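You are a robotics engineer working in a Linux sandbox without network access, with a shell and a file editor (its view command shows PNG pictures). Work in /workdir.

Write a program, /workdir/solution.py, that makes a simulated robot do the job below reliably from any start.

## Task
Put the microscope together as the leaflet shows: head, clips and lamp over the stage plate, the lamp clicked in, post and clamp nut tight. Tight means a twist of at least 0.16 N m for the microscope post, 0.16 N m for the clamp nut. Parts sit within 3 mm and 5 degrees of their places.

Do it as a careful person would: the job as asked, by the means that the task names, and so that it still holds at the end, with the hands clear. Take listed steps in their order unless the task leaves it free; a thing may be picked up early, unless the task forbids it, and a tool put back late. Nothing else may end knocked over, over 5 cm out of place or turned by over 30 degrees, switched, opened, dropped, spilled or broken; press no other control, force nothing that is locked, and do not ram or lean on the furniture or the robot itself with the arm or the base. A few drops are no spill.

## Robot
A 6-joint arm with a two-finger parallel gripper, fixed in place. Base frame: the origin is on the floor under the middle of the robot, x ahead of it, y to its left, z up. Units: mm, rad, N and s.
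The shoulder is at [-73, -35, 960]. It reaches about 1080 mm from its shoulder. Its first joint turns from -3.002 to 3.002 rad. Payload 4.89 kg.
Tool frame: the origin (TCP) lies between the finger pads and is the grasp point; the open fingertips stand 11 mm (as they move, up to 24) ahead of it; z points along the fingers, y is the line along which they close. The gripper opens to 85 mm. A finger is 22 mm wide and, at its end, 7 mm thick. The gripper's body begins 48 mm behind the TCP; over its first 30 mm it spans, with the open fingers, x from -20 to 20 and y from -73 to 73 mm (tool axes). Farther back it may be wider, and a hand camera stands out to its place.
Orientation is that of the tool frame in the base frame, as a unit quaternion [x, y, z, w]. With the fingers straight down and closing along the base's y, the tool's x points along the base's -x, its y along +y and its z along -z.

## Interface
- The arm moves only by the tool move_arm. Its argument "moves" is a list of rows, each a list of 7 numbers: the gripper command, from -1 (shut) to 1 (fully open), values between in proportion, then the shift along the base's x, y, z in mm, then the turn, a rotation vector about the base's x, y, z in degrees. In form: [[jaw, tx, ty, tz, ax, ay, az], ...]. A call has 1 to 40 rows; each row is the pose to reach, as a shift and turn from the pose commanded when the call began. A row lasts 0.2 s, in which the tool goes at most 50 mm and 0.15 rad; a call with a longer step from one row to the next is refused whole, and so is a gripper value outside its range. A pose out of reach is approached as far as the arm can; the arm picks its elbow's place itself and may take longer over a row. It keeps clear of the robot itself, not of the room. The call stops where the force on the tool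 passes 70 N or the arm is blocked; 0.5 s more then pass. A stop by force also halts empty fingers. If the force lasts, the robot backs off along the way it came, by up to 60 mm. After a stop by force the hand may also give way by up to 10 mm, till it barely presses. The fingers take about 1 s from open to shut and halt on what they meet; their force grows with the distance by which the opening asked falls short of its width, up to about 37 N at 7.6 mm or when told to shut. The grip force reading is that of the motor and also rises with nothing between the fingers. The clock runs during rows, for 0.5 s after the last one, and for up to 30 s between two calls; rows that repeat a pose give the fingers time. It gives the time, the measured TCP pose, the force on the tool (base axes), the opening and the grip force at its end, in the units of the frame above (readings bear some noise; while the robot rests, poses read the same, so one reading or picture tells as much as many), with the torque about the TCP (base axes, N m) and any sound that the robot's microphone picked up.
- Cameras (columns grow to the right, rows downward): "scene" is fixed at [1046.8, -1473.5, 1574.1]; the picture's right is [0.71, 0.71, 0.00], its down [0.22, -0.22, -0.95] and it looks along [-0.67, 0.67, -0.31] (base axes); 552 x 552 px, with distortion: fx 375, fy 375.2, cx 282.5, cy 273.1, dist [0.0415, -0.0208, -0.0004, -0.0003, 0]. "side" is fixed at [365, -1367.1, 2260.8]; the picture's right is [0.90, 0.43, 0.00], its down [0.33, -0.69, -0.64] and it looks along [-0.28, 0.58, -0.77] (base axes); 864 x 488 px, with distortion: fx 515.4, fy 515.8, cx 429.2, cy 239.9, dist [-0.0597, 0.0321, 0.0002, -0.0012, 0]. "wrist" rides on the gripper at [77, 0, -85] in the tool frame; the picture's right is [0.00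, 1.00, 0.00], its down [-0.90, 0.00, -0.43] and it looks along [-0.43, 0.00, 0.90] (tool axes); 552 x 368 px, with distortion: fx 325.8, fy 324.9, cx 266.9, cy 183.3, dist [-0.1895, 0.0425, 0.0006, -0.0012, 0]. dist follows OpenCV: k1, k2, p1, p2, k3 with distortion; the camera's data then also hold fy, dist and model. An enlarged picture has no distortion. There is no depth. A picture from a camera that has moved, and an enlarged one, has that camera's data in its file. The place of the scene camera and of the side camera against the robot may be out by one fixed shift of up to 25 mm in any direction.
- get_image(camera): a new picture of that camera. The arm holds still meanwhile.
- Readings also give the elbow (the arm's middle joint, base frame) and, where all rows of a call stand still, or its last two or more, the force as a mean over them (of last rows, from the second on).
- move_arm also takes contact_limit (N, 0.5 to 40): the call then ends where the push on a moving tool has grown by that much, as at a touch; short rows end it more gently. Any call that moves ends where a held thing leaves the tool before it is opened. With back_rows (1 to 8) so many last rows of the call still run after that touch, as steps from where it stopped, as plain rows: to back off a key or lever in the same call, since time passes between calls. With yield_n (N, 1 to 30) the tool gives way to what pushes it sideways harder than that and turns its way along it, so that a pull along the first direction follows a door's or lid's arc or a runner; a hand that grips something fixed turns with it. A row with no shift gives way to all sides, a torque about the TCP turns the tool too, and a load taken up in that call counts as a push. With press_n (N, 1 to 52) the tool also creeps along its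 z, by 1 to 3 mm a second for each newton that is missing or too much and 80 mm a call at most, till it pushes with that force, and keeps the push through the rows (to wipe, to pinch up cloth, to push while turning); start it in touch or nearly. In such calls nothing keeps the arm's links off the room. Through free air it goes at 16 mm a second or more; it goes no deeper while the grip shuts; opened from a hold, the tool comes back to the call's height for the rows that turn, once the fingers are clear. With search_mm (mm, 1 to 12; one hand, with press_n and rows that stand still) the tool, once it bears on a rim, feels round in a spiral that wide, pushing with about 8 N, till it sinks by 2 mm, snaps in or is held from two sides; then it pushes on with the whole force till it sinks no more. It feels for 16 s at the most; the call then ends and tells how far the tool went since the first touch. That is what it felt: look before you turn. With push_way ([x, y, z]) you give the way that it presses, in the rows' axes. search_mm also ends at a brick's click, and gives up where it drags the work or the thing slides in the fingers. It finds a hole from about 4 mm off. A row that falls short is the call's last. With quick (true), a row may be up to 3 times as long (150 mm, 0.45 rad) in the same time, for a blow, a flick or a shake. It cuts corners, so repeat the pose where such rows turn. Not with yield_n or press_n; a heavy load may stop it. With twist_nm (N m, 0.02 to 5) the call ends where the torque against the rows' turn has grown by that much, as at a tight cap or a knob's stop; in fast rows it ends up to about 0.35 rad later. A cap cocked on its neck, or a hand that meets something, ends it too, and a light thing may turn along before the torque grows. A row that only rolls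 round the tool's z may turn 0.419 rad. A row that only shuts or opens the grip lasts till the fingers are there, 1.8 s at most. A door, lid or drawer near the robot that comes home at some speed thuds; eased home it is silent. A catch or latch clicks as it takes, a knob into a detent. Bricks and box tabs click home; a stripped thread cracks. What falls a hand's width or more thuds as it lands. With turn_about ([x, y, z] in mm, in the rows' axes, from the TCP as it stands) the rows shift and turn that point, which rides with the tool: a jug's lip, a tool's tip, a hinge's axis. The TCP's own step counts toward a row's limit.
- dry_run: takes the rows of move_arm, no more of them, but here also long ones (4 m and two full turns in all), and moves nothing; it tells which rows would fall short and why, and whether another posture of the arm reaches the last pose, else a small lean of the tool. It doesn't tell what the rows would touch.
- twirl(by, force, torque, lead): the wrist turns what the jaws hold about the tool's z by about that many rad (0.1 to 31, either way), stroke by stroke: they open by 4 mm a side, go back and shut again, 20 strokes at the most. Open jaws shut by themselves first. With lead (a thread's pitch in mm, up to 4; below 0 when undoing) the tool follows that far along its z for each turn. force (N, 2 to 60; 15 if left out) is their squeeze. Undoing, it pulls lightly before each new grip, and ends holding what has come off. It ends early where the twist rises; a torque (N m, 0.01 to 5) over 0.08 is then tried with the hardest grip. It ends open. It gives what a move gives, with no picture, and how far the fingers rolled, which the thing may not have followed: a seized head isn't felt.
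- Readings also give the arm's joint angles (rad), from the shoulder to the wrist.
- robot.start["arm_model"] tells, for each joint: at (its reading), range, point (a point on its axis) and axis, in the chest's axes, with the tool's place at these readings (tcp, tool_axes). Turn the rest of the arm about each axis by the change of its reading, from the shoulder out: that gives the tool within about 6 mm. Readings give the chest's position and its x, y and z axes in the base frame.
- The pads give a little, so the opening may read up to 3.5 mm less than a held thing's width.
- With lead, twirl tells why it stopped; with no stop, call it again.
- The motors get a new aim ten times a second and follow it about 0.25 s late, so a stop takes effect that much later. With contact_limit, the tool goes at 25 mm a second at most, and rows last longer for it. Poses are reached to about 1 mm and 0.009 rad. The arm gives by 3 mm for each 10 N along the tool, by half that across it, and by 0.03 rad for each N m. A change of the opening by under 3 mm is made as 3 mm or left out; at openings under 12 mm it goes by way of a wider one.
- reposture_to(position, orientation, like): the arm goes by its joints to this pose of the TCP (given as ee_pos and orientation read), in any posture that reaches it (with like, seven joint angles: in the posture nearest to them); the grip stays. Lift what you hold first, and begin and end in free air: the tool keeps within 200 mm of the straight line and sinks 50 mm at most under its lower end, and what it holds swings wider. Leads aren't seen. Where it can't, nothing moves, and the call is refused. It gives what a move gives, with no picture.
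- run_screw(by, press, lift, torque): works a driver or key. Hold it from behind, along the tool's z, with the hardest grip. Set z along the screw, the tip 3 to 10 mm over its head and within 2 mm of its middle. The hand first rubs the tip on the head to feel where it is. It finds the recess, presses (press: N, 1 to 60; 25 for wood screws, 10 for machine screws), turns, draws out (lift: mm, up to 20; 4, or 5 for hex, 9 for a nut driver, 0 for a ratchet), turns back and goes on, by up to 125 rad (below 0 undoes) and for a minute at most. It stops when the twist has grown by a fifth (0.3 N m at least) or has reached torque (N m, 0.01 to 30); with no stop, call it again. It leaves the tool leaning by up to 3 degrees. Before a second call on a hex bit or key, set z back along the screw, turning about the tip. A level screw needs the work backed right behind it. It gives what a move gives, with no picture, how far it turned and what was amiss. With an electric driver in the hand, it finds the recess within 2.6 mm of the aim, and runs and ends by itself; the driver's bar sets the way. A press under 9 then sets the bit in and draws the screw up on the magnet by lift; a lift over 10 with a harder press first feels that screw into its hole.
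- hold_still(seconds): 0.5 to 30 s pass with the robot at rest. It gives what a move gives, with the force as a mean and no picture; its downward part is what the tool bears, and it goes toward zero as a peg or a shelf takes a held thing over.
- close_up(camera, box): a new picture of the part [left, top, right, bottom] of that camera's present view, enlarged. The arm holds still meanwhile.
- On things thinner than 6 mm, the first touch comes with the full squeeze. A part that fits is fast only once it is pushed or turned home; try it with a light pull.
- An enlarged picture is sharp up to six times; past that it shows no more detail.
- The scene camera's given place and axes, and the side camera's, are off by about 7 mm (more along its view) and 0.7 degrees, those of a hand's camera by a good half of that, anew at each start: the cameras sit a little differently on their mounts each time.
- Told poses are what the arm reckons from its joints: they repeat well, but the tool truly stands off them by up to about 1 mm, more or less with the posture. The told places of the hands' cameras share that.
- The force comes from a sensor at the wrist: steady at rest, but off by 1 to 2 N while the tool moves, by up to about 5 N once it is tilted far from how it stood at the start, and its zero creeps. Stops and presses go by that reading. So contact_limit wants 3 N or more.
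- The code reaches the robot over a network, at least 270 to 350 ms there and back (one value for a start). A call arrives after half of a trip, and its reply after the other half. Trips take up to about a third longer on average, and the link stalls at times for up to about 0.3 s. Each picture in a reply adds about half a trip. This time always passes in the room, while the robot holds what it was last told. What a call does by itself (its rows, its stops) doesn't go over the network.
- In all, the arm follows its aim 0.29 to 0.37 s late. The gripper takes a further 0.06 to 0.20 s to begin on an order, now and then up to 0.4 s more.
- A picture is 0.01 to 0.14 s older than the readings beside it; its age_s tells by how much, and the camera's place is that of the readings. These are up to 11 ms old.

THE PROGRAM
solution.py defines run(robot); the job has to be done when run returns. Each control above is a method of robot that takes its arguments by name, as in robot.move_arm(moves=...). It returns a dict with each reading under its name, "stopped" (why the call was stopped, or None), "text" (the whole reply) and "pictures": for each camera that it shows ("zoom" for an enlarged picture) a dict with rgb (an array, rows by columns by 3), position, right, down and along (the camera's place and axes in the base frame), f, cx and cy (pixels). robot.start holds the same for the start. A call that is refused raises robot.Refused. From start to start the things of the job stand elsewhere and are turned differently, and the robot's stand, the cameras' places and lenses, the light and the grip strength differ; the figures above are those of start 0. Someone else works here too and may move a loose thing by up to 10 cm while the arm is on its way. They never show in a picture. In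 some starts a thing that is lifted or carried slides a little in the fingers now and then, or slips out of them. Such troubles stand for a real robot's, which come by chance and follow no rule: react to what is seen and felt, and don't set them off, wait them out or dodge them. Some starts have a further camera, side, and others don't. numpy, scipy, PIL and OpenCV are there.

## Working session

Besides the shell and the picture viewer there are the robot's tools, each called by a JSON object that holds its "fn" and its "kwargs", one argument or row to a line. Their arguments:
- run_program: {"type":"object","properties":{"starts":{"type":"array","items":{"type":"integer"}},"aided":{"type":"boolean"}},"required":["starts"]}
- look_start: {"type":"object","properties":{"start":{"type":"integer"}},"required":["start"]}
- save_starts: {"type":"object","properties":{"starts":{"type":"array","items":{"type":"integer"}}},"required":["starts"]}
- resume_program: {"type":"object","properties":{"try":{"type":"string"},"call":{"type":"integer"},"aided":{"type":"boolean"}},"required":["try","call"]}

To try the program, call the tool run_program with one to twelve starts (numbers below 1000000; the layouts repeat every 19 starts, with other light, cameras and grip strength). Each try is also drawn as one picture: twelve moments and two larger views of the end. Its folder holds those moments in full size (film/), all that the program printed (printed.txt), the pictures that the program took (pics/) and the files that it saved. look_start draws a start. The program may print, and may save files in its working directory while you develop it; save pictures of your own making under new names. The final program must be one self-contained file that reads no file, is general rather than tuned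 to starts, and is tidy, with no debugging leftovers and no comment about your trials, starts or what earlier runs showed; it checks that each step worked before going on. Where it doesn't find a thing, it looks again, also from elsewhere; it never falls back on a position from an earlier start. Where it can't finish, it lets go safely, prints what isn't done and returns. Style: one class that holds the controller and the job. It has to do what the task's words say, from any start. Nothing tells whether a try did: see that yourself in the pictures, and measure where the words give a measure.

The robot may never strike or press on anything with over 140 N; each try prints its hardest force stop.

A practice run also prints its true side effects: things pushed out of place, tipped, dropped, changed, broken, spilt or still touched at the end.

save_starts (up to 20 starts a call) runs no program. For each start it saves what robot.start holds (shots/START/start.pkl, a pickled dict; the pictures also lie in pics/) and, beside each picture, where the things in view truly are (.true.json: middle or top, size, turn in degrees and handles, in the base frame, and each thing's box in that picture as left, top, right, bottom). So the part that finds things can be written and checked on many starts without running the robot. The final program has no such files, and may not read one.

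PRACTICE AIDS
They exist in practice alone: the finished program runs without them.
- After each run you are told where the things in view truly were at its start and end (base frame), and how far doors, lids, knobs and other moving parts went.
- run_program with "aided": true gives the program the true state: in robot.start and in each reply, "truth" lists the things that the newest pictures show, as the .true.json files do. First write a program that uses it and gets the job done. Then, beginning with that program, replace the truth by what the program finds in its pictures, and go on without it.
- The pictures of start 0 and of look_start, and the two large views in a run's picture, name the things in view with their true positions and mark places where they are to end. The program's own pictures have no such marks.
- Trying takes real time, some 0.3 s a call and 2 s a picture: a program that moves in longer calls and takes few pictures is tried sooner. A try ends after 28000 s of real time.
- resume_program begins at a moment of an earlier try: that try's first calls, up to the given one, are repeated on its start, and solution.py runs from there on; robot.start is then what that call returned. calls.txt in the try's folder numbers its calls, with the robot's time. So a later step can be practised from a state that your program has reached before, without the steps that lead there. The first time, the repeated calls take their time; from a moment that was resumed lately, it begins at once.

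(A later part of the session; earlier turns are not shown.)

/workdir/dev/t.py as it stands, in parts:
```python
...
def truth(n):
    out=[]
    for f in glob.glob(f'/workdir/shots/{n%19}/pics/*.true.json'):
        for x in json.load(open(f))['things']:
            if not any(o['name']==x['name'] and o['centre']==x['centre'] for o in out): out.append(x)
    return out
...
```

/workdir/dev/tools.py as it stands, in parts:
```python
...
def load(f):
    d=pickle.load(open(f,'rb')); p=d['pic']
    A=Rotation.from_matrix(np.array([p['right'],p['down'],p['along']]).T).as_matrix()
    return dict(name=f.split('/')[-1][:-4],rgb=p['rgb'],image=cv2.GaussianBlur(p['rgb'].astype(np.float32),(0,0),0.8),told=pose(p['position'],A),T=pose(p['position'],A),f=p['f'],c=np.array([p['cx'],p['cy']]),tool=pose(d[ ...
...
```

```bash
cd /workdir/dev; cat ctl_4.py dbg.py e3.py t.py
```

```text
    # ---------------------------------------------------------------- keeping clear

    def obstacles(self, *without):
        return np.vstack([self.cloud(name) for name in self.things if name not in without and name != self.held])

    def elbow_room(self, T, boxes):
        """The least of the reach to spare and the gaps of hand and wrist to the leaflet's place, in mm."""
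        _, joints, spare = self.posture(T)
        corners = apply(T, corners_of(boxes))
        x, y, z = apply(inv(self.things['foot']), np.vstack([corners, joints])).T
        radius = np.r_[np.zeros(len(corners)), [65] * len(joints)]
        leaflet = np.max([0.9 * (160 + 0.5 * z - y), z - 270, np.abs(x) - 330], axis=0) - radius
        return min(spare + 10, leaflet.min(), z[-len(joints):].min() - 130)

    def clearance(self, T, cloud):
        """The gap in mm between the hand at T, with what it holds, and everything else."""
        boxes = hand_boxes(self.width)
        if self.held:
            load = apply(self.grasp, CLOUDS[kind_of(self.held)])
            boxes = np.vstack([boxes, [[load.min(axis=0), load.max(axis=0)]]])
        p = apply(inv(T), cloud)
        p = p[np.all((p > boxes[:, 0].min(axis=0) - 30) & (p < boxes[:, 1].max(axis=0) + 30), axis=1)]
        gaps = np.linalg.norm(np.clip(p, boxes[:, :1], boxes[:, 1:]) - p, axis=2)
        return min(gaps.min(initial=30), apply(T, corners_of(boxes))[:, 2].min() - self.floor - 4,
                   self.elbow_room(T, boxes))

    def raised(self, T, height):
        """T brought up to this height, and in toward the shoulder as far as the reach asks."""
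        T = pose([*T[:2, 3], max(height, T[2, 3])], T[:3, :3])
        inward = unit((self.shoulder - T[:3, 3]) * [1, 1, 0])
        for _ in range(30):
            if self.posture(T)[2] > 3:
                break
            T = pose(5 * inward) @ T
        return T

    def travel(self, goal):
        """Goes to goal, up and over whatever stands in the way."""
        cloud = self.obstacles()[::3]
        best = (-np.inf, None)
        for rise in (None, 0, 25, 50, 80, 110, 150, 200):
            stops = [self.tool, goal]
            if rise is not None:
                stops[1:1] = [self.raised(T, max(self.tool[2, 3], goal[2, 3]) + rise) for T in stops]
            middle = stops[len(stops) // 2 - 1:][:2]
            gap = min(self.clearance(T, cloud) for T in middle[:1] + self.between(*middle, 20))
            if gap > best[0]:
                best = (gap, stops)
            if gap >= 12:
                break
        gap, stops = best
        if gap < 3:
            raise Trouble('there is no free way for the hand')
        step = 30 if self.held else 45
        if not self.follow([T for a, b in zip(stops, stops[1:]) for T in self.between(a, b, step) + [b]], settle=1):
            raise Trouble('the arm was stopped on its way')

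    def look(self, points, count=2, distance=230, without=()):
        """Views of these points from count well spread places that the hand can take."""
        centre = (points.min(axis=0) + points.max(axis=0)) / 2
        radius = np.linalg.norm(points - centre, axis=1).max() + 8
        bearing = np.degrees(np.arctan2(*(centre - self.shoulder)[1::-1]))
        cloud, blockers = self.obstacles()[::3], self.shapes_near(centre, 160, without)
        points = points[::1 + len(points) // 150]
        places = []
        for turn, slant, farther in itertools.product(range(-120, 121, 30), (8, 24, 38, 52), (0, 70)):
            T = self.viewpoint(centre, distance + farther, bearing + turn, slant)
            if self.clearance(T, cloud) > 14:
                eye = apply(T, CAMERA_MOUNT[:3, 3])
                seen = np.mean(cast(blockers, eye, points)[0] > 0.99)
                places.append((T, unit(eye - centre), seen - abs(slant - 24) / 150 - abs(turn) / 900 - farther / 300))
        if not places:
            raise Trouble('there is no place to look from')
        chosen = []
        for _ in range(count):
            chosen.append(max(places, key=lambda place: place[2] + min(
                [0.8] + [np.arccos(min(1, place[1] @ other[1])) + 0.1 * np.linalg.norm(turn_between(place[0], other[0]))
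                         for other in chosen])))
        way = sorted((place[0] for place in chosen), key=lambda T: self.posture(T)[0][3])
        roll = self.posture(self.tool)[0][3]
        if abs(self.posture(way[-1])[0][3] - roll) < abs(self.posture(way[0])[0][3] - roll):
            way.reverse()
        views = []
        for T in way:
            self.travel(T)
            views.append(self.picture(centre, radius))
        return views

    # ---------------------------------------------------------------- choosing a grip

    @staticmethod
    def grips(kind, T):
        """Ways to grip a part: the tool's pose in its frame with the fingertips on its axis, and the strip gripped."""
        level = np.degrees(np.arctan2(T[2, 1], T[2, 0]))
        found = []
        for low, high, width, turns in GRIPS[kind]:
            if kind == 'lamp' and abs(T[2, 2]) < 0.7:
                turns = turns + [level, level + 180]
            for turn, lean, share in itertools.product(turns, np.arange(-180, 180, 7.5), (0.15, 0.4, 0.65)):
                R = rot(Z, turn) @ rot(Y, lean) @ DOWN
                G = pose([0, 0, low + share * (high - low)], R) @ pose([0, 0, -tip(width)])
                strip = apply(inv(G), np.outer(np.arange(low, high, 0.5), Z))
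                strip = strip[np.abs(strip[:, 0]) < 10, 2] - tip(width)
                depth = min(strip.max() + 8 * abs(np.sin(np.radians(lean))), strip.min() + 32)
                if abs(lean) > 5 or share < 0.2:
                    found.append(dict(G=G, width=width, lean=lean, strip=strip, depth=depth))
        return found

    def room(self, T, width, play, cloud):
        """How far the hand at T can go on along its z, opened by play a side and as far from all beside it."""
        boxes = hand_boxes(width)
        low, high = boxes[:, 0, :2] - play * 0.7, boxes[:, 1, :2] + play * 0.7
        low[:3, 1], high[4:7, 1] = width / 2 + 0.5, -width / 2 - 0.5
        high[:4, 1] += play
        low[4:8, 1] -= play
        p = apply(inv(T), cloud)
        inside = np.all((p[:, :2] > low[:, None]) & (p[:, :2] < high[:, None]), axis=2)
        ahead = np.where(inside, p[:, 2] - boxes[:, 1, 2:], np.inf).min()
        lowest = apply(T, corners_of(hand_boxes(width + 2 * play)) + (tip(width) - tip(width + 2 * play)) * Z)[:, 2].min()
        return min(ahead, (lowest - self.floor - 4) / -T[2, 2]) - 1.3 / -T[2, 2]

    def station(self, name, T, grips, final=False):
        """A place where a part may be taken or put: its poses there, what is near, and how each grip would lean."""
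        kind = kind_of(name)
        cloud = self.obstacles(name)
        away = np.linalg.norm(cloud[:, :2] - T[:2, 3], axis=1)
        cloud = cloud[(away < 160 + 2 * (cloud[:, 2] - self.floor)) & ((away < 65) | (np.arange(len(cloud)) % 3 == 0))]
        poses = np.array(spins(kind, T))
        up = np.einsum('sj,gjk->gsk', poses[:, 2, :3], np.array([grip['G'][:3, :3] for grip in grips]))
        lean = (np.arccos(np.clip(-up[..., 2], -1, 1)) / 0.8) ** 2 + (up[..., 1] / 0.3) ** 2
        lean[(up[..., 2] > -0.4) | (np.abs(up[..., 1]) > 0.45)] = np.inf
        if final:
            lean += np.array([[np.inf if kind in SCREWED and grip['lean'] else (grip['lean'] / 20) ** 2] for grip in grips])
        return dict(kind=kind, poses=poses, cloud=np.vstack([cloud, cloud[::3] - 15 * Z]), lean=lean, known={})

    def option(self, station, grips, i):
        """The best way to have the part in grip i at a station: cost, depth, play and the part's pose."""
        if i not in station['known']:
            grip, ways = grips[i], []
            for P, lean in zip(station['poses'], station['lean'][i]):
                if lean < np.inf:
                    tool = P @ grip['G']
                    spare = min(self.elbow_room(pose(up * Z) @ tool, hand_boxes(60)) for up in (0, 30))
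                    if spare > 12:
                        ways.append((lean + 6 / spare + 0.1 * self.posture(tool)[0][3] ** 2, P))
            best = (np.inf, (np.inf, 0, 0, None))
            for (cost, P), (play, risk) in itertools.product(sorted(ways, key=lambda way: way[0]), ((6, 0), (3.5, 1), (2, 3))):
                if cost + risk + grip_cost(grip, grip['depth']) < best[0] - 0.1:
                    near = np.vstack([station['cloud'], apply(P, CLOUDS[station['kind']][::2])])
                    depth = min(self.room(P @ grip['G'], grip['width'], play, near), grip['depth'])
                    if cost + risk + grip_cost(grip, depth) < best[0]:
                        best = (cost + risk + grip_cost(grip, depth), (cost + risk, depth, play, P))
            station['known'][i] = best[1]
        return station['known'][i]

    def link(self, a, b, grips, limit):
        """The best move of a part from station a to b in one grip, if there is one that costs less than limit."""
        bounds = a['lean'].min(axis=1) + b['lean'].min(axis=1) + [grip_cost(grip, grip['depth']) for grip in grips]
        best = dict(cost=limit)
        for i in np.argsort(bounds):
            if bounds[i] >= best['cost'] - 0.3:
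                break
            take = self.option(a, grips, i)
            if take[0] + b['lean'][i].min() + grip_cost(grips[i], take[1]) < best['cost']:
                put = self.option(b, grips, i)
                depth = min(take[1], put[1])
                cost = take[0] + put[0] + grip_cost(grips[i], depth)
                if cost < best['cost']:
                    best = dict(grips[i], cost=cost, depth=depth, G=grips[i]['G'] @ pose(depth * Z),
                                take=take[3], take_play=take[2], put=put[3], put_play=put[2])
        return best

    def plan(self, name, goal):
        """The next move of a part toward goal."""
        grips = self.grips(kind_of(name), self.things[name])
        start, end = self.station(name, self.things[name], grips), self.station(name, goal, grips, True)
        return self.link(start, end, grips, 20)


import pickle, os, glob, time
np.set_printoptions(suppress=True, precision=2, linewidth=220)
_STD = ('time_s','ee_pos','orientation','contact_force','wrist_torque','gripper_width','grasp_force','joint angles','elbow','chest position','chest axes',"joints allow a turn about the tool's z of", 'truth')
_KEEP = ('things','held','grasp','floor','white','camera_error','jaw','lens','shoulder','side_offset','upper_arm','forearm','hand_length','wrist_length','roll_limit','done')
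class Count:
    def __init__(s, r): s.r = r; s.n = 0; s.start = r.start; s.Refused = r.Refused
    def __getattr__(s, k):
        f = getattr(s.r, k)
        def g(**kw):
            s.n += 1
            return f(**kw)
        return g
class Dbg(MicroscopeJob):
    tag = ''; log = []
    def __init__(s, robot, state=None):
        robot = Count(robot)
        if state is None: super().__init__(robot)
        else:
            d = pickle.load(open(state, 'rb')); s.robot = robot; robot.n = d.pop('n'); reply = d.pop('reply')
            s.__dict__.update(d); s.take(reply)
    def save(s, t):
        d = {k: getattr(s, k) for k in _KEEP if hasattr(s, k)}; d['n'] = s.robot.n; d['reply'] = {k: v for k, v in s.reply.items() if k != 'pictures'}
        pickle.dump(d, open(f's{s.robot.n:03d}.pkl', 'wb')); print(f'== [{s.robot.n}] t={s.reply["time_s"]:.0f} {t}')
    def make_view(s, shot):
        v = super().make_view(shot)
        pickle.dump(dict(pic=shot, p=s.tool[:3,3], R=s.tool[:3,:3], q=None, w=s.width, err=s.camera_error, things=dict(s.things), held=s.held, grasp=s.grasp, white=s.white), open(f'v{s.robot.n:03d}{s.tag}.pkl','wb'))
        return v
    def say(s, t=''):
        l = s.reply
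        print(f'[{s.robot.n}]', t, 'F', s.force, 'T', np.array(l['wrist_torque']), 'w', s.width, 'g', l['grasp_force'], *[x for x in l['text'].split('\n') if x.split(':')[0] not in _STD])
def rel(A, B):
    D = inv(A) @ B
    return f'{D[:3,3]} {np.degrees(turn_between(pose(), D)).round(1)}'
def locate(j, name):
    views = j.look(j.cloud(name), 2, 220, [name])
    T, s = j.refine(name, j.things[name], views)
    print('locate', name, '%.2f' % s, 'moved', rel(j.things[name], T), 'at', T[:3,3]); j.things[name] = T
def inhand(j, t):
    name = j.held; kind = kind_of(name); T = j.tool @ j.grasp; mid = CLOUDS[kind].mean(axis=0)
    v = j.picture(apply(T, mid), np.linalg.norm(CLOUDS[kind] - mid, axis=1).max() + 6)
    T2, s = fit(SHAPES[kind], T, [v], (), (2.5, 1.6, 1, .6, .4, .3), (2, .5, 2, 1.5, 5, 1.5), j.tool[:3,:3], apply(inv(j.grasp), [0,0,15]), wobble=0.01)[:2]
    print('inhand', t, '%.2f' % s, 'tool frame', (T2[:3,3]-T[:3,3]) @ j.tool[:3,:3], np.degrees(turn_between(T, T2)) @ j.tool[:3,:3])
def go(j, T, **kw):
    j.move(T, **kw)
def pick(j, name, g):
    T = g['take'] @ g['G']
    j.set_jaws(g['width'] + 2 * g['take_play'])
    j.travel(T @ pose([0, 0, -35])); j.move(T, step=10, contact_limit=6); j.say('down ' + rel(T, j.tool))
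    j.move(T); print('again', rel(T, j.tool))
    j.set_jaws(0); j.say('shut ' + rel(T, j.tool))
    j.held, j.grasp = name, inv(j.tool) @ g['take']
    inhand(j, 'shut')
    j.move(pose([0, 0, 20]) @ j.tool, step=8); j.say('lifted')
    inhand(j, 'lifted')
def hover(j, name, g, depth):
    end = g['put'] @ inv(j.grasp); axis = g['put'][:3, 2]
    j.travel(pose(axis * (depth + 15)) @ end); j.move(pose(axis * (depth + 4)) @ end, step=8); j.say('hover ' + rel(g['put'], j.tool @ j.grasp))
    inhand(j, 'hover')
    return end, axis
def release(j, name, g):
    j.set_jaws(g['width'] + 2 * g['put_play']); j.say('open')
    j.things[name] = g['put']; j.held = None
    j.move(j.tool @ pose([0, 0, -40]), step=15)
def step(j, name):
    j.save(name); j.tag = '_' + name.replace(' ', '')
    on, at, depth = STEPS[name]
    locate(j, name)
    goal = j.things[on] @ at
    g = j.plan(name, pose([0,0,1.5*(name=='plate')]) @ goal)
    print('plan cost %.1f lean %.0f w %.0f depth %.1f' % (g['cost'], g['lean'], g['width'], g['depth']))
    pick(j, name, g)
    end, axis = hover(j, name, g, depth)
    j.save('hover')
    j.move(pose(-3 * axis) @ end, step=5, contact_limit=5); j.say('touch ' + rel(g['put'], j.tool @ j.grasp))
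    return g
def check(j, name):
    on, at, depth = STEPS[name]
    locate(j, name); print('placed', rel(j.things[on] @ at, j.things[name]))
def still(j, n=5, **kw):
    j.take(j.robot.move_arm(moves=[[j.jaw, 0, 0, 0, 0, 0, 0]] * n, **kw))
from core import *
import pickle, glob, time
np.set_printoptions(suppress=True,precision=2,linewidth=200)
class R: start=pickle.load(open('/workdir/shots/0/start.pkl','rb'))
def job(): return MicroscopeJob(R)
def ld(j,f,err=False):
    d=pickle.load(open(f,'rb')); j.tool=pose(d['p'],d['R']); j.width=d['w']
    if err: j.camera_error=d['err']
    v=MicroscopeJob.make_view(j,d['pic']); v['rgb']=d['pic']['rgb']; v['ee']=j.tool; v['name']=f.split('/')[-1][:-4]; v['truth']=d.get('truth'); return v
def draw(view,shapes,others=[],sc=1,gap=1.5,im=None,col=(255,0,0)):
    im=cv2.resize(view['rgb'],None,fx=sc,fy=sc,interpolation=cv2.INTER_CUBIC) if im is None else im[::-1,::-1].copy()
    if shapes:
        P,uv,n=seen_edges(view,shapes,others,gap)
        for u in uv: cv2.circle(im,tuple(np.round(((u+.5)*sc-.5)*16).astype(int)),9,col,-1,cv2.LINE_AA,4)
    return im[::-1,::-1]
def sheet(ims,out='/workdir/pics/m1.png',n=3,sc=1):
    H=max(i.shape[0] for i in ims);W=max(i.shape[1] for i in ims)
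    M=np.zeros((H*((len(ims)+n-1)//n),W*n,3),np.uint8)
    for k,i in enumerate(ims): M[k//n*H:k//n*H+i.shape[0],k%n*W:k%n*W+i.shape[1]]=i
    cv2.imwrite(out,cv2.resize(M[...,::-1],None,fx=sc,fy=sc,interpolation=cv2.INTER_AREA))
def lab(im,t):
    im=im.copy(); cv2.putText(im,str(t),(4,18),0,0.6,(255,255,0),2); return im
def yaw(T): return np.degrees(np.arctan2(T[1,0],T[0,0]))
FOOT={0:(286,696),1:(251,661),11:(251,661),2:(357,555),3:(357,555),4:(357,626),7:(357,626),5:(322,661),10:(322,661),14:(322,661),6:(545,290),8:(322,590),9:(322,732),12:(251,590),15:(251,590),13:(286,555),16:(595,340)}
def true_foot(n): n%=19; return pose([*FOOT[n],762],rot(Z,-90 if n in (6,16) else -45))
import json
def truth(n):
    out=[]
    for f in glob.glob(f'/workdir/shots/{n%19}/pics/*.true.json'):
        for x in json.load(open(f))['things']:
            if not any(o['name']==x['name'] and o['centre']==x['centre'] for o in out): out.append(x)
    return out
def cal(j,n,run='008'):
    j.camera_error=pose()
    vs=[ld(j,f) for f in sorted(glob.glob(f'/workdir/runs/{run}_start{n}/v*_F.pkl'))]
    T,s,cam,sh=fit(SHAPES['foot'],true_foot(n),vs,reaches=(12,8,5,3,2,1.2,.8,.5,.3,.3),slack=(20,20,20,.01,.01,5),camera=pose())
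    j.camera_error=cam; j.foot=T
    return T
def views(j,n,tag,run='008'): return [ld(j,f) for f in sorted(glob.glob(f'/workdir/runs/{run}_start{n}/v*_{tag}.pkl'))]
def setup(j,n,run='008'):
    F=cal(j,n,run); j.things={'foot':F}; j.floor=F[2,3]-22
    P=apply(F,[[45,-40,0],[-45,-40,0],[-40,40,0],[0,25,0],[35,50,0]])
    j.white=np.median([sample(v['image'],project(v,P)[None])[0] for v in views(j,n,'F',run)],axis=(0,1))/[1,.97,.88]
    j.log=[]
    return F
```

```bash
cd /workdir/dev; cat tools.py a8.py a11.py a12.py a13.py vw.py pr.sh r4.py; ls ../runs; ls ../runs/013_start2 ../runs/006_start2 | head -120
```

```text
import sys; sys.path.insert(0,'/workdir/dev')
from geo import *
import pickle, glob
from scipy.optimize import least_squares
def load(f):
    d=pickle.load(open(f,'rb')); p=d['pic']
    A=Rotation.from_matrix(np.array([p['right'],p['down'],p['along']]).T).as_matrix()
    return dict(name=f.split('/')[-1][:-4],rgb=p['rgb'],image=cv2.GaussianBlur(p['rgb'].astype(np.float32),(0,0),0.8),told=pose(p['position'],A),T=pose(p['position'],A),f=p['f'],c=np.array([p['cx'],p['cy']]),tool=pose(d['p'],d['R']),w=d['w'],q=d['q'],truth=d.get('truth'))
def draw(view,shapes,others=[],sc=1,gap=1.0):
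    im=cv2.resize(view['rgb'],None,fx=sc,fy=sc,interpolation=cv2.INTER_CUBIC)
    P,uv,n=seen_edges(view,shapes,others,gap)
    for u in uv: cv2.circle(im,tuple(np.round(((u+.5)*sc-.5)*16).astype(int)),10,(255,0,0),-1,cv2.LINE_AA,4)
    return im[::-1,::-1]
def sheet(ims,out,n=3):
    H=max(i.shape[0] for i in ims);W=max(i.shape[1] for i in ims)
    M=np.zeros((H*((len(ims)+n-1)//n),W*n,3),np.uint8)
    for k,i in enumerate(ims): M[k//n*H:k//n*H+i.shape[0],k%n*W:k%n*W+i.shape[1]]=i
    cv2.imwrite(out,M[...,::-1])
def dimfit(views,build,x0,free,reaches=(12,8,5,3,2,2),cam=None,prior=None):
    """build(params)->shapes; fits params in free; cam(view,params) sets view pose"""
    x=dict(x0)
    def at(x):
        if cam:
            for v in views: cam(v,x)
        return build(x)
    for reach in reaches:
        rows=[];res=[];wts=[]
        for v in views:
            sh=at(x); P,uv,n=seen_edges(v,sh,[],1.0)
            if len(P)==0: continue
            off,st=edge_offsets(v,uv,n,reach)
            J=[]
            from scipy.spatial import cKDTree
            for k in free:
                y=dict(x); h=0.02; y[k]+=h
                sh2=at(y); P2,t2=outline(sh2,v['T'][:3,3],1.0)
                P0,_=outline(at(x),v['T'][:3,3],1.0); at(y)
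                if len(P0)==len(P2): i=cKDTree(P0).query(P)[1]
                else:
                    y[k]-=2*h; h=-h; sh2=at(y); P2,t2=outline(sh2,v['T'][:3,3],1.0); i=cKDTree(P2).query(P)[1]
                J.append(np.sum((project(v,P2[i])-uv)*n,axis=1)/h)
            at(x)
            rows.append(np.array(J).T);res.append(off);wts.append(np.clip((st-1.5)/6,0,1))
        J=np.vstack(rows);r=np.concatenate(res);w0=np.concatenate(wts)
        d=np.zeros(len(free))
        for it in range(8):
            e=r-J@d; w=w0/(1+(e/(reach*0.3))**2)**2
            d=np.linalg.solve((J.T*w)@J+np.eye(len(free))*0.5,(J.T*w)@r)
        for k,dd in zip(free,d): x[k]+=dd
    at(x); e=r-J@d
    print('rms px',np.sqrt(np.sum(w*e*e)/w.sum()).round(3),'inl',np.mean((np.abs(e)<1)&(w0>0.3)).round(2),{k:round(float(x[k]),2) for k in free})
    return x
from t import *
import sys
j=job(); ims=[]
for n in map(int,sys.argv[1:]):
    F=setup(j,n)
    areas=[]
    for tag,c,k in (('L',-245,'stand-tray'),('R',235,'optics-tray')):
        vs=views(j,n,tag); T=[T for T in j.blue_patches(vs[0]) if np.linalg.norm(T[:3,3]-apply(F,[c,0,0]))<100][0]
        if T[:3,0]@F[:3,0]<0: T=T@pose(R=rot(Z,180))
        j.things[k]=fit(SHAPES[k],T,vs,reaches=(5,3,1.5,1),slack=(9,9,.3,.01,.01,3))[0]; areas.append((vs,j.things[k],(300,230)))
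    out=[]; t0=time.time()
    for name in PARTS:
        j.log=[]
        T,s=j.recognise(name,areas)
        if T is None: out.append(name+' none'); continue
        j.things[name]=T
        rival=max([c*e for _,c,e,U in j.log if not np.all(np.less(apart(kind_of(name),T,U),(4,20)))]+[0])
        out.append('%s %.2f/%.2f z%.0f t%.0f'%(name[:4],s,rival,T[2,3],np.degrees(np.arccos(T[2,2]))))
    print(n,' | '.join(out),'%.0fs'%(time.time()-t0))
    pickle.dump(j.things,open(f'things{n}.pkl','wb'))
    sh=[s for k,T in j.things.items() for s in placed(SHAPES[kind_of(k)],T)]
    ims+=[lab(draw(a[0][0],sh,gap=3),n) for a in areas]
sheet(ims,n=2 if len(ims)<5 else 4,sc=0.85)
from t import *
import sys
j=job()
for n in map(int,sys.argv[1:]):
    F=setup(j,n); j.things=pickle.load(open(f'things{n}.pkl','rb'))
    for name,(on,at,d) in STEPS.items():
        t0=time.time(); goal=j.things[on]@at
        g=j.plan(name,pose([0,0,1.5*(name=='plate')])@goal)
        if 'G' in g: print('  ',name,'cost %.1f lean %.0f w %.0f depth %.1f held %.1f play %s %s roll %.0f %.0f'%(g['cost'],g['lean'],g['width'],g['depth'],0.5*np.sum(g['strip']<g['depth']-.7),g['take_play'],g['put_play'],*[np.degrees(j.posture(P@g['G'])[0][3]) for P in (g['take'],g['put'])]),'%.1fs'%(time.time()-t0))
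        else: print('  ',name,'none','%.1fs'%(time.time()-t0))
        j.things[name]=goal
from t import *
j=job(); D=pickle.load(open('../runs/009_start2/s030.pkl','rb')); j.things=D['things']; j.white=D['white']; j.floor=D['floor']
print({k:T[:3,3].round(0).tolist() for k,T in j.things.items()})
vs=[ld(j,f,True) for f in sorted(glob.glob('../runs/009_start2/v*_S.pkl'))]
for k in ('ring','nut','lamp','clip 1','clip 2'): del j.things[k]
for V in (vs[1:4],vs[4:7]):
    for v in V: j.classify(v,[n for n in j.things if 'tray' not in n])
    c=j.things['optics-tray'][:3,3]
    g=sweep(V,SHAPES['eyepiece'],RESTS['eyepiece'],c,170,744)
    seen=[]
    for s,T in g:
        if len(seen)<14 and not any(np.all(np.less(apart('eyepiece',T,U),(6,25))) for U in seen):
            seen.append(T); U,e=j.refine('eyepiece 2',T,V); print('%.2f %.2f'%(s,e),T[:3,3],T[2,2].round(1),U[:3,3])
exec(open('a12.py').read().split('for V in')[0])
V=vs[4:7]; ims=[]
for v in V:
    j.classify(v,['head','foot'])
    u=project(v,np.array([539,313,770.])).astype(int); sl=(slice(u[1]-35,u[1]+35),slice(u[0]-35,u[0]+35))
    ims.append(cv2.resize(v['rgb'][sl],None,fx=4,fy=4))
    for c in (OTHER,CHROME,DARK): ims.append(cv2.resize(np.repeat((np.nan_to_num(v['classes'][c][sl],nan=.5)*255).astype(np.uint8)[...,None],3,2),None,fx=4,fy=4))
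sheet(ims,n=4)
T=pose([539.2,313.3,743])
for rows,w in probes(SHAPES['eyepiece']):
    print(w,[np.mean([sample(v['classes'][r[3]],project(v,apply(T,r[:3]))[None,None])[0,0] for r in rows]).round(2) for v in V])
from t import *
import sys
j=job(); ims=[]
d=sys.argv[1]; ov=sys.argv[2]=='1'
for a in sys.argv[3:]:
  for f in sorted(glob.glob(f'/workdir/runs/{d}/v{a}*.pkl')):
    D=pickle.load(open(f,'rb')); v=ld(j,f,True); th=dict(D['things'])
    if D['held']: th[D['held']]=j.tool@D['grasp']
    sh=[s for k,T in th.items() for s in placed(SHAPES[kind_of(k)],T)]
    ims.append(lab(draw(v,sh if ov else None,v['hand'],gap=2),v['name']))
sheet(ims,n=3 if len(ims)!=4 else 2,sc=1 if len(ims)<10 else 0.8)
cd /workdir; d=${1:-$(ls -d runs/* | tail -1)}; echo $d; grep -v "^again\|inhand lifted\|lifted" $d/printed.txt | sed 's/mean force: \[[^]]*\] \?//; s/the force on the tool changed.*//' | cut -c1-200
def run(robot):
    j = Dbg(robot, '/workdir/runs/010_start2/s144.pkl')
    j.things['eyepiece 2'] = pose([539.3, 313.3, 743.5])
    j.things['post'] = j.things['foot'] @ STEPS['post'][1]; j.held = None
    j.set_jaws(34); j.move(j.tool @ pose([0, 0, -60]), step=15); check(j, 'post')
    for name in ('ring', 'arm', 'nut', 'head', 'eyepiece 1', 'eyepiece 2'):
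        g = step(j, name)
        left = (j.tool @ j.grasp - g['put'])[:3, 3] @ g['put'][:3, 2]
        if left > (8 if name == 'nut' else 2.5):
            j.save('stuck')
            still(j, 5, press_n=8, search_mm=3, push_way=[float(v) for v in -g['put'][:3, 2]]); j.say('search ' + rel(g['put'], j.tool @ j.grasp))
        if name == 'nut':
            for k in range(4):
                j.take(j.robot.twirl(by=31, force=20, torque=0.22, lead=1.25)); j.say('twirl ' + rel(g['put'], j.tool @ j.grasp))
                if 'twist' in j.reply['text']: break
        release(j, name, g); check(j, name)
    j.save('end')
002_start0
003_start0
004_start0
006_start2
007_start0
007_start1
008_start0
008_start1
008_start11
008_start15
008_start16
008_start3
008_start5
008_start6
008_start7
008_start9
009_start2
010_start2
011_start2
012_start2
013_start2
../runs/006_start2:
calls.txt
film
film.png
foot_-45_55.pkl
foot_-45_55.png
foot_135_25.pkl
foot_135_25.png
foot_135_55.pkl
foot_135_55.png
foot_45_5.pkl
foot_45_5.png
foot_45_55.pkl
foot_45_55.png
grip0.pkl
grip0.png
grip0s.pkl
grip0s.png
grip1.pkl
grip1.png
grip2.pkl
grip2.png
pics
printed.txt
solution.py
zarm_135_55.pkl
zarm_135_55.png
zarm_45_10.pkl
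zarm_45_10.png
zarm_45_55.pkl
zarm_45_55.png
zclip_-45_55.pkl
zclip_-45_55.png
zclip_45_10.pkl
zclip_45_10.png
zclip_45_55.pkl
zclip_45_55.png
zeye_-45_55.pkl
zeye_-45_55.png
zeye_135_55.pkl
zeye_135_55.png
zeye_45_10.pkl
zeye_45_10.png
zeye_45_55.pkl
zeye_45_55.png
zfoot_-45_55.pkl
zfoot_-45_55.png
zfoot_135_25.pkl
zfoot_135_25.png
zfoot_135_55.pkl
zfoot_135_55.png
zfoot_45_5.pkl
zfoot_45_5.png
zfoot_45_55.pkl
zfoot_45_55.png
zhead_-45_55.pkl
zhead_-45_55.png
zhead_135_55.pkl
zhead_135_55.png
zhead_45_10.pkl
zhead_45_10.png
zhead_45_55.pkl
zhead_45_55.png
zlamp_-45_55.pkl
zlamp_-45_55.png
zlamp_45_10.pkl
zlamp_45_10.png
zlamp_45_55.pkl
zlamp_45_55.png
zplate_-45_55.pkl
zplate_-45_55.png
zplate_45_10.pkl
zplate_45_10.png
zplate_45_55.pkl
zplate_45_55.png
zpost_135_55.pkl
zpost_135_55.png
zpost_45_10.pkl
zpost_45_10.png
zpost_45_55.pkl
zpost_45_55.png
zring_-45_55.pkl
zring_-45_55.png
zring_45_10.pkl
zring_45_10.png
zring_45_55.pkl
zring_45_55.png

../runs/013_start2:
calls.txt
film
film.png
pics
printed.txt
s150.pkl
s165.pkl
s166.pkl
s173.pkl
s188.pkl
s195.pkl
s210.pkl
s220.pkl
s235.pkl
s236.pkl
s243.pkl
s258.pkl
s259.pkl
s266.pkl
s281.pkl
s282.pkl
s289.pkl
solution.py
v148.pkl
v150.pkl
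v152_ring.pkl
v154_ring.pkl
v160_ring.pkl
v162_ring.pkl
v165_ring.pkl
v171_ring.pkl
```

View /workdir/start0/pics/000_wrist.png

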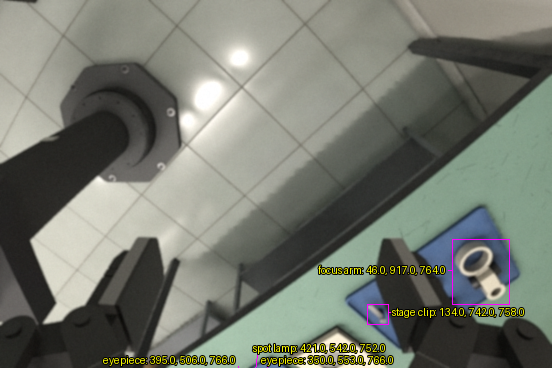

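```bash
cd /workdir/dev; ls ../runs/013_start2/v*; cat ../runs/013_start2/printed.txt | grep -i -A12 "== .* head" | cut -c1-220 | head -50; python vw.py 013_start2 1 22 23 24 25
```

```text
../runs/013_start2/v148.pkl
../runs/013_start2/v150.pkl
../runs/013_start2/v152_ring.pkl
../runs/013_start2/v154_ring.pkl
../runs/013_start2/v160_ring.pkl
../runs/013_start2/v162_ring.pkl
../runs/013_start2/v165_ring.pkl
../runs/013_start2/v171_ring.pkl
../runs/013_start2/v173_ring.pkl
../runs/013_start2/v175_arm.pkl
../runs/013_start2/v177_arm.pkl
../runs/013_start2/v183_arm.pkl
../runs/013_start2/v185_arm.pkl
../runs/013_start2/v188_arm.pkl
../runs/013_start2/v193_arm.pkl
../runs/013_start2/v195_arm.pkl
../runs/013_start2/v197_nut.pkl
../runs/013_start2/v199_nut.pkl
../runs/013_start2/v205_nut.pkl
../runs/013_start2/v207_nut.pkl
../runs/013_start2/v210_nut.pkl
../runs/013_start2/v218_nut.pkl
../runs/013_start2/v220_nut.pkl
../runs/013_start2/v222_head.pkl
../runs/013_start2/v224_head.pkl
../runs/013_start2/v230_head.pkl
../runs/013_start2/v232_head.pkl
../runs/013_start2/v235_head.pkl
../runs/013_start2/v241_head.pkl
../runs/013_start2/v243_head.pkl
../runs/013_start2/v245_eyepiece1.pkl
../runs/013_start2/v247_eyepiece1.pkl
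../runs/013_start2/v253_eyepiece1.pkl
../runs/013_start2/v255_eyepiece1.pkl
../runs/013_start2/v258_eyepiece1.pkl
../runs/013_start2/v264_eyepiece1.pkl
../runs/013_start2/v266_eyepiece1.pkl
../runs/013_start2/v268_eyepiece2.pkl
../runs/013_start2/v270_eyepiece2.pkl
../runs/013_start2/v276_eyepiece2.pkl
../runs/013_start2/v278_eyepiece2.pkl
../runs/013_start2/v281_eyepiece2.pkl
../runs/013_start2/v287_eyepiece2.pkl
../runs/013_start2/v289_eyepiece2.pkl
== [220] t=791 head
locate head 0.45 moved [ 0.17  0.78 -0.2 ] [ 0.1 -0.1 -0.6] at [569.87 418.03 742.91]
plan cost 1.7 lean 0 w 44 depth -10.8
[227] down [-0.45  0.09 -0.05] [-0.2  0.1 -0.1] F [-0.4  1.2  1.5] T [-0.16 -0.07  0.05] w 56.1 g 0.1 mean force: [-0.51, 1.03, 1.54]
again [-0.45  0.09 -0.15] [-0.2  0.1 -0.1]
[229] shut [ 0.29 -0.09 -0.05] [-0.2  0.1 -0.1] F [-0.3  0.9  1.3] T [-0.09 -0.07  0.05] w 50.2 g 42.4 mean force: [-0.32, 0.39, 1.62]
inhand shut 0.61 tool frame [ 0.23  0.07 -1.17] [-0.21  0.22 -0.39]
[231] lifted F [-1.1  1.3 -3.6] T [-0.19 -0.15  0.02] w 50.2 g 42.0 mean force: [-0.87, 1.13, -3.54]
inhand lifted 0.61 tool frame [ 0.15  0.   -1.13] [-0.15  0.18 -0.37]
[234] hover [-0.22  0.06 43.69] [0.3 0.1 0.1] F [-0.6  1.4 -3. ] T [-0.2  -0.1   0.04] w 50.2 g 42.3 mean force: [-0.81, 1.29, -3.14]
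inhand hover 0.60 tool frame [ 0.   -1.17 -0.9 ] [ 0.62  0.32 -0.5 ]
== [235] t=825 hover
[236] touch [-0.29  0.26 41.38] [0.3 0.1 0.1] F [-0.6  0.8 -1.1] T [-0.14 -0.09  0.04] w 50.2 g 42.7 stopped in row 3: the force on the tool changed by as much as was asked; the commanded pose now lies on the row's line,
```

View /workdir/pics/m1.png

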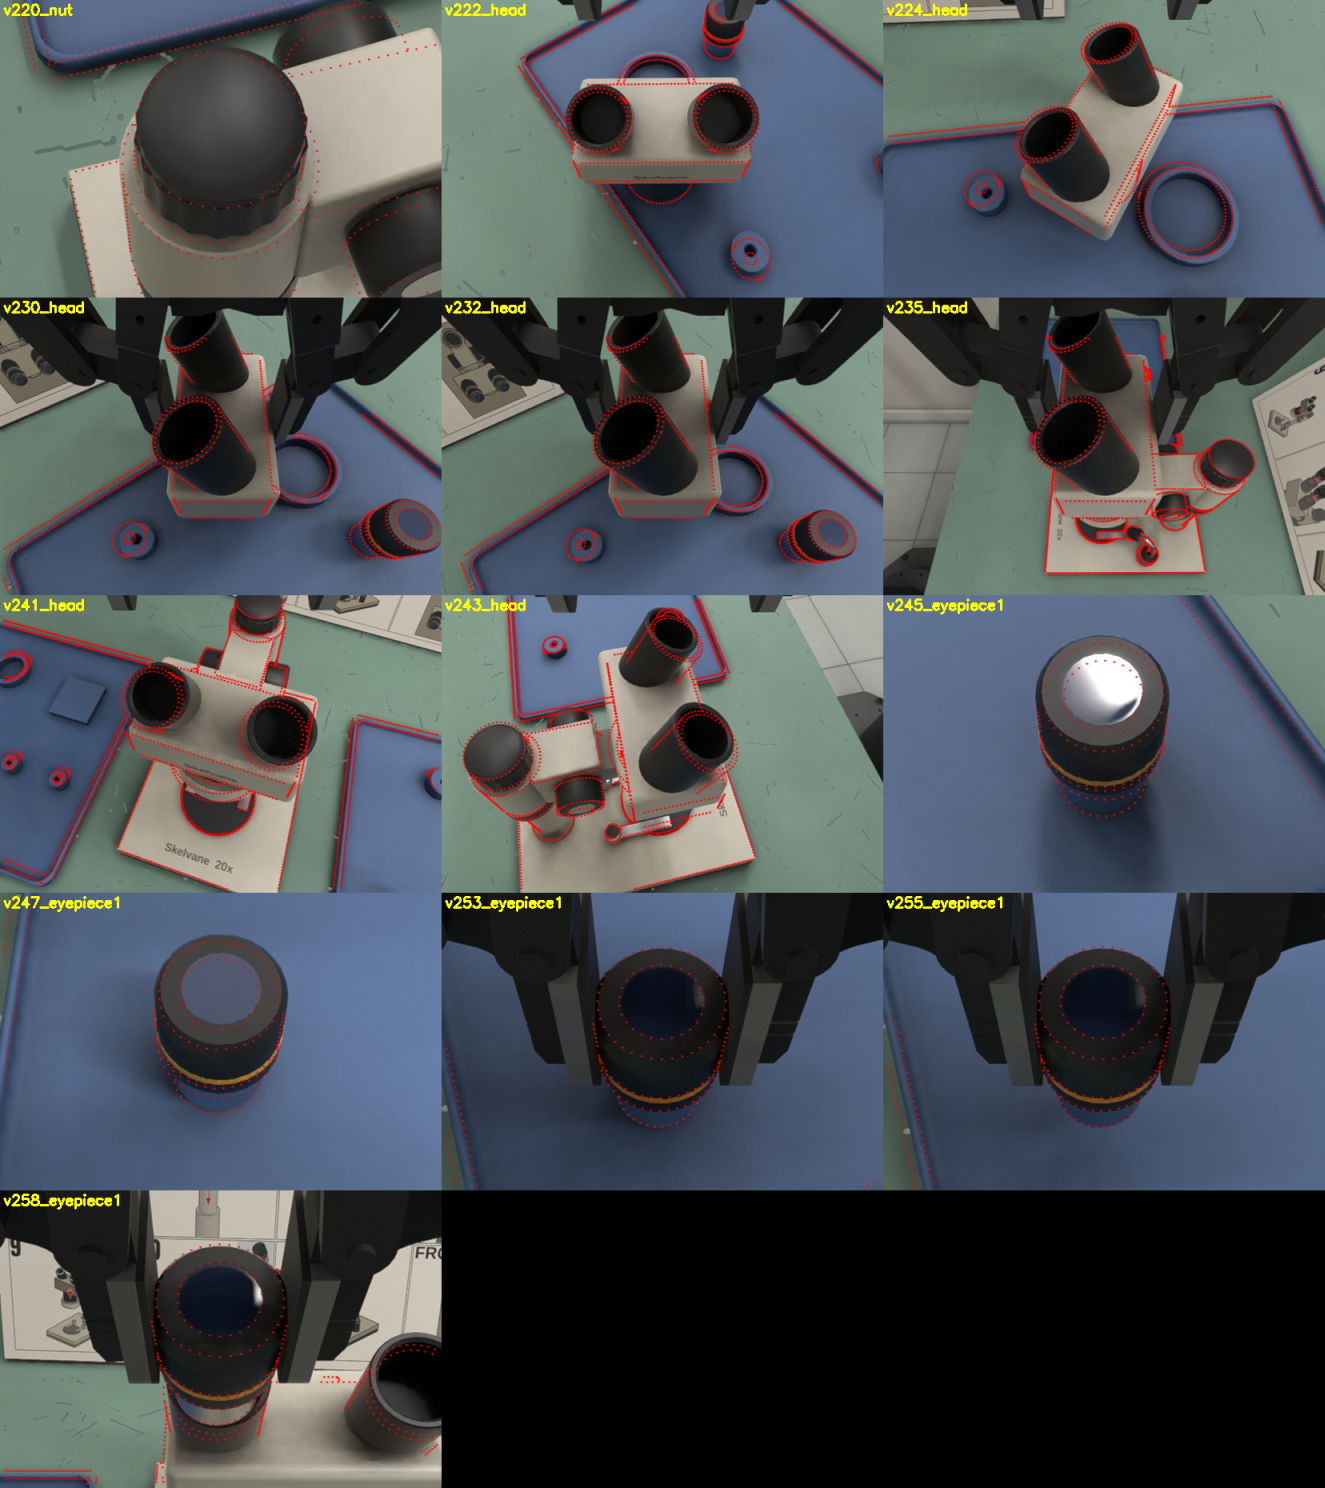

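```bash
cd /workdir/dev; cat > a14.py <<'E'
from t import *
for n in (2,0,1):
    for x in truth(n):
        if n==2 or 'head' in x['name']: print(n,{k:v for k,v in x.items() if k not in('box',)})
print(pickle.load(open('cal2.pkl','rb')))
E
python a14.py | cut -c1-260; cat f5.py | head -40
```

```text
2 {'name': 'round stage plate', 'centre': [265.0, 682.0, 754.0], 'size': [58.0, 58.0, 7.0], 'yaw': -45.0, 'tilt': 0, 'foot_top_z': [751.0, 758.0]}
2 {'name': 'stage clip', 'centre': [182.0, 632.0, 758.0], 'size': [12.0, 50.0, 23.0], 'yaw': -45.0, 'tilt': 0, 'foot_top_z': [747.0, 770.0]}
2 {'name': 'stage clip', 'centre': [215.0, 600.0, 758.0], 'size': [12.0, 50.0, 23.0], 'yaw': -45.0, 'tilt': 0, 'foot_top_z': [747.0, 770.0]}
2 {'name': 'stop ring', 'centre': [166.0, 696.0, 750.0], 'size': [36.0, 36.0, 12.0], 'yaw': -45.0, 'tilt': 0, 'foot_top_z': [744.0, 756.0]}
2 {'name': 'focus arm', 'centre': [120.0, 771.0, 764.0], 'size': [59.0, 130.0, 40.0], 'yaw': -45.0, 'tilt': 0, 'foot_top_z': [744.0, 784.0]}
2 {'name': 'microscope head', 'centre': [570.0, 419.0, 797.0], 'size': [88.0, 52.0, 106.0], 'yaw': -170.0, 'tilt': 0, 'foot_top_z': [744.0, 850.0]}
2 {'name': 'eyepiece', 'centre': [418.0, 393.0, 766.0], 'size': [29.0, 29.0, 44.0], 'yaw': -44.0, 'tilt': 0, 'foot_top_z': [744.0, 788.0]}
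2 {'name': 'eyepiece', 'centre': [539.0, 313.0, 766.0], 'size': [29.0, 29.0, 44.0], 'yaw': 71.0, 'tilt': 0, 'foot_top_z': [744.0, 788.0]}
2 {'name': 'spot lamp', 'centre': [501.0, 462.0, 783.0], 'size': [32.0, 34.0, 71.0], 'yaw': -44.0, 'tilt': 0, 'foot_top_z': [747.0, 819.0]}
2 {'name': 'microscope post', 'centre': [216.0, 746.0, 811.0], 'size': [26.0, 26.0, 134.0], 'yaw': -45.0, 'tilt': 0, 'foot_top_z': [744.0, 877.0]}
2 {'name': 'clamp nut', 'centre': [126.0, 656.0, 753.0], 'size': [30.0, 30.0, 18.0], 'yaw': -45.0, 'tilt': 0, 'foot_top_z': [744.0, 762.0]}
2 {'name': 'blue parts tray', 'centre': [517.0, 374.0, 748.0], 'size': [280.0, 210.0, 17.0], 'yaw': -44.0, 'tilt': 0, 'foot_top_z': [740.0, 757.0]}
2 {'name': 'microscope foot', 'centre': [357.0, 555.0, 759.0], 'size': [121.0, 171.0, 39.0], 'yaw': -45.0, 'tilt': 0, 'foot_top_z': [740.0, 779.0]}
0 {'name': 'microscope head', 'centre': [438.0, 439.0, 797.0], 'size': [88.0, 52.0, 106.0], 'yaw': -87.0, 'tilt': 0, 'foot_top_z': [744.0, 850.0]}
1 {'name': 'microscope head', 'centre': [479.0, 458.0, 797.0], 'size': [88.0, 52.0, 106.0], 'yaw': -53.0, 'tilt': 0, 'foot_top_z': [744.0, 850.0]}
{'x': np.float64(357.60329903762005), 'y': np.float64(554.3402084659093), 'z': np.float64(762.4120349224842), 'yaw': np.float64(-45.11619998991727), 'w': 60, 'l': 85, 'h': 10, 'rr': 29.4, 'ry': -25, 'hr': 2.1, 'hx': 21, 'hy': 14, 'sr': 5.4, 'sz': 0.2, 'sx': 44
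exec(open('f4.py').read().replace("\ndo(","\n#do(").replace('\nsheet(','\n#'))
def rbox(lo,hi,r,col):
    lo=np.array(lo,float);hi=np.array(hi,float);s=[box(lo+.3*r,hi-.3*r,col)]
    import itertools
    C=[np.array(c) for c in itertools.product(*zip(lo+r,hi-r))]
    for a,b in itertools.combinations(C,2):
        if np.sum(a!=b)==1: s.append(rod(a,b,lambda L:[(r,0),(r,L)],col,limbs=[0]))
    return s
def head(x):
    s=[lathe([(0,0),(x['r'],0),(x['r'],x['z0'])],DARK,rims=[1],limbs=[1])]+rbox([-x['w'],-x['d'],x['z0']],[x['w'],x['d'],x['z1']],x['rr'],LIGHT)
    for sg in(-1,1): s.append(lathe([(x['tr'],-40),(x['tr'],0),(x['ti'],0),(x['ti'],-24),(0,-24)],DARK,pose([sg*x['tx'],x['ty'],x['tz']],rot(X,x['a'])),rims=[1,2],limbs=[0]))
    return placed(s,P(x))
do('head',head,dict(x=570.6,y=416.2,z=744.5,yaw=-170.4,r=22,z0=41,z1=73,w=44,d=22,rr=3,tr=14.5,ti=12.5,tx=28,ty=-14.3,tz=99.5,a=25),['x','y'],['z'])
def arm(x):
    s=[lathe([(x['ci'],0),(x['cr'],0),(x['cr'],x['h']),(x['ci'],x['h']),(x['ci'],0)],LIGHT,rims=[1,2,3],limbs=[1]),
       lathe([(x['ri'],x['z0']),(x['rr'],x['z0']),(x['rr'],x['z1']),(x['rc'],x['z1']),(x['ri'],x['z2']),(x['ri'],x['z0'])],LIGHT,pose([0,-x['L'],0]),rims=[0,1,2,3,4],limbs=[1]),
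       box([-x['bw'],-x['bl'],x['b0']],[x['bw'],-11,x['b1']],LIGHT,edges='tv'),
       box([-11,-58,x['z0']+1],[11,-x['bl'],x['z1']-1],LIGHT)]
    for sg in(-1,1): s.append(lathe([(0,x['k0']),(x['kr'],x['k0']),(x['kr'],x['k1']),(x['kc'],x['k2']),(0,x['k2'])],DARK,pose([0,-x['ky'],x['kz']],rot(Y,90*sg)),rims=[1,2,3],limbs=[1]))
    return placed(s,P(x))
do('arm',arm,dict(x=154.07,y=803.47,z=744.5,yaw=-45.1,ci=10.2,cr=18,h=39.6,ri=22.4,rc=24,z2=25,rr=29,z0=9,z1=26.5,L=83,bw=14,bl=49,b0=2,b1=39.3,k0=14,k1=26.6,k2=28.5,kr=12.5,kc=7,ky=34,kz=21),['x','y','yaw'],['z','b0'])
def lamp(x):
    s=[lathe([(0,0),(x['r'],0),(x['r'],x['h1']),(x['r2'],x['h2']),(0,x['h2'])],DARK,rims=[1,2,3],limbs=[1,2])]
    pts=[(0,0,x['h2']),(0,-x['y1'],x['z1']),(0,-x['y2'],x['z2']),(0,-x['y3'],x['z3']),(0,-x['y4'],x['z4'])]
    for a,b in zip(pts,pts[1:]): s.append(rod(a,b,lambda L:[(0,0),(x['nr'],0),(x['nr'],L),(0,L)],CHROME,limbs=[1]))
    s.append(rod((0,-x['y6'],x['z6']),(0,-x['y5'],x['z5']),lambda L:[(0,0),(x['a0'],0),(x['a1'],x['l1']),(x['a2'],L),(0,L)],DARK,rims=[1,3],limbs=[1,2]))
    return placed(s,P(x))
do('lamp',lamp,dict(x=512.2,y=461.9,z=757.7,yaw=-87.7,r=9,h1=24.8,r2=3.5,h2=28,y1=0,z1=45,y2=3.9,z2=54.2,y3=10,z3=57.7,y4=19,z4=53.3,y6=18.5,z6=53,y5=26.5,z5=42.5,nr=2.66,a0=3.6,a1=7,a2=7,l1=6),['x','y','yaw','z'],['y1'])
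ims[:]=ims[:2]+ims[4:6]+ims[7:10]
def hold(x): return placed([lathe([(x['r'],0),(x['r'],x['h']),(x['ri'],x['h']),(x['ri'],0)],OTHER,rims=[0,1],limbs=[0])],P(x))
x=dimfit(views('lamp')[:1]+views('lamp')[2:],hold,dict(x=512.2,y=461.9,z=744.5,r=10.5,h=13,ri=3),['z','r','h'],(6,4,3,2))
x=dimfit(views('clip')[:1]+views('clip')[2:],hold,dict(x=196.4,y=645.1,z=744.5,r=6,h=13,ri=3),['z','r','h'],(6,4,3,2))
x=dimfit(views('post')[:1]+views('post')[2:],hold,dict(x=215.9,y=745.4,z=744.5,r=17,h=8,ri=14),['z','r','h'],(6,4,3,2))
sheet(ims,'/workdir/pics/m1.png',4)
```

```bash
cd /workdir/dev; python - <<'E'
import cv2, numpy as np
ims=[cv2.imread(f'/workdir/runs/006_start2/zhead_{k}.png') for k in ('-45_55','135_55','45_10','45_55')]
print([i.shape for i in ims])
cv2.imwrite('/workdir/pics/m1.png',np.vstack([np.hstack(ims[:2]),np.hstack(ims[2:])]))
E
```

```text
[(372, 552, 3), (372, 552, 3), (372, 552, 3), (372, 552, 3)]
```

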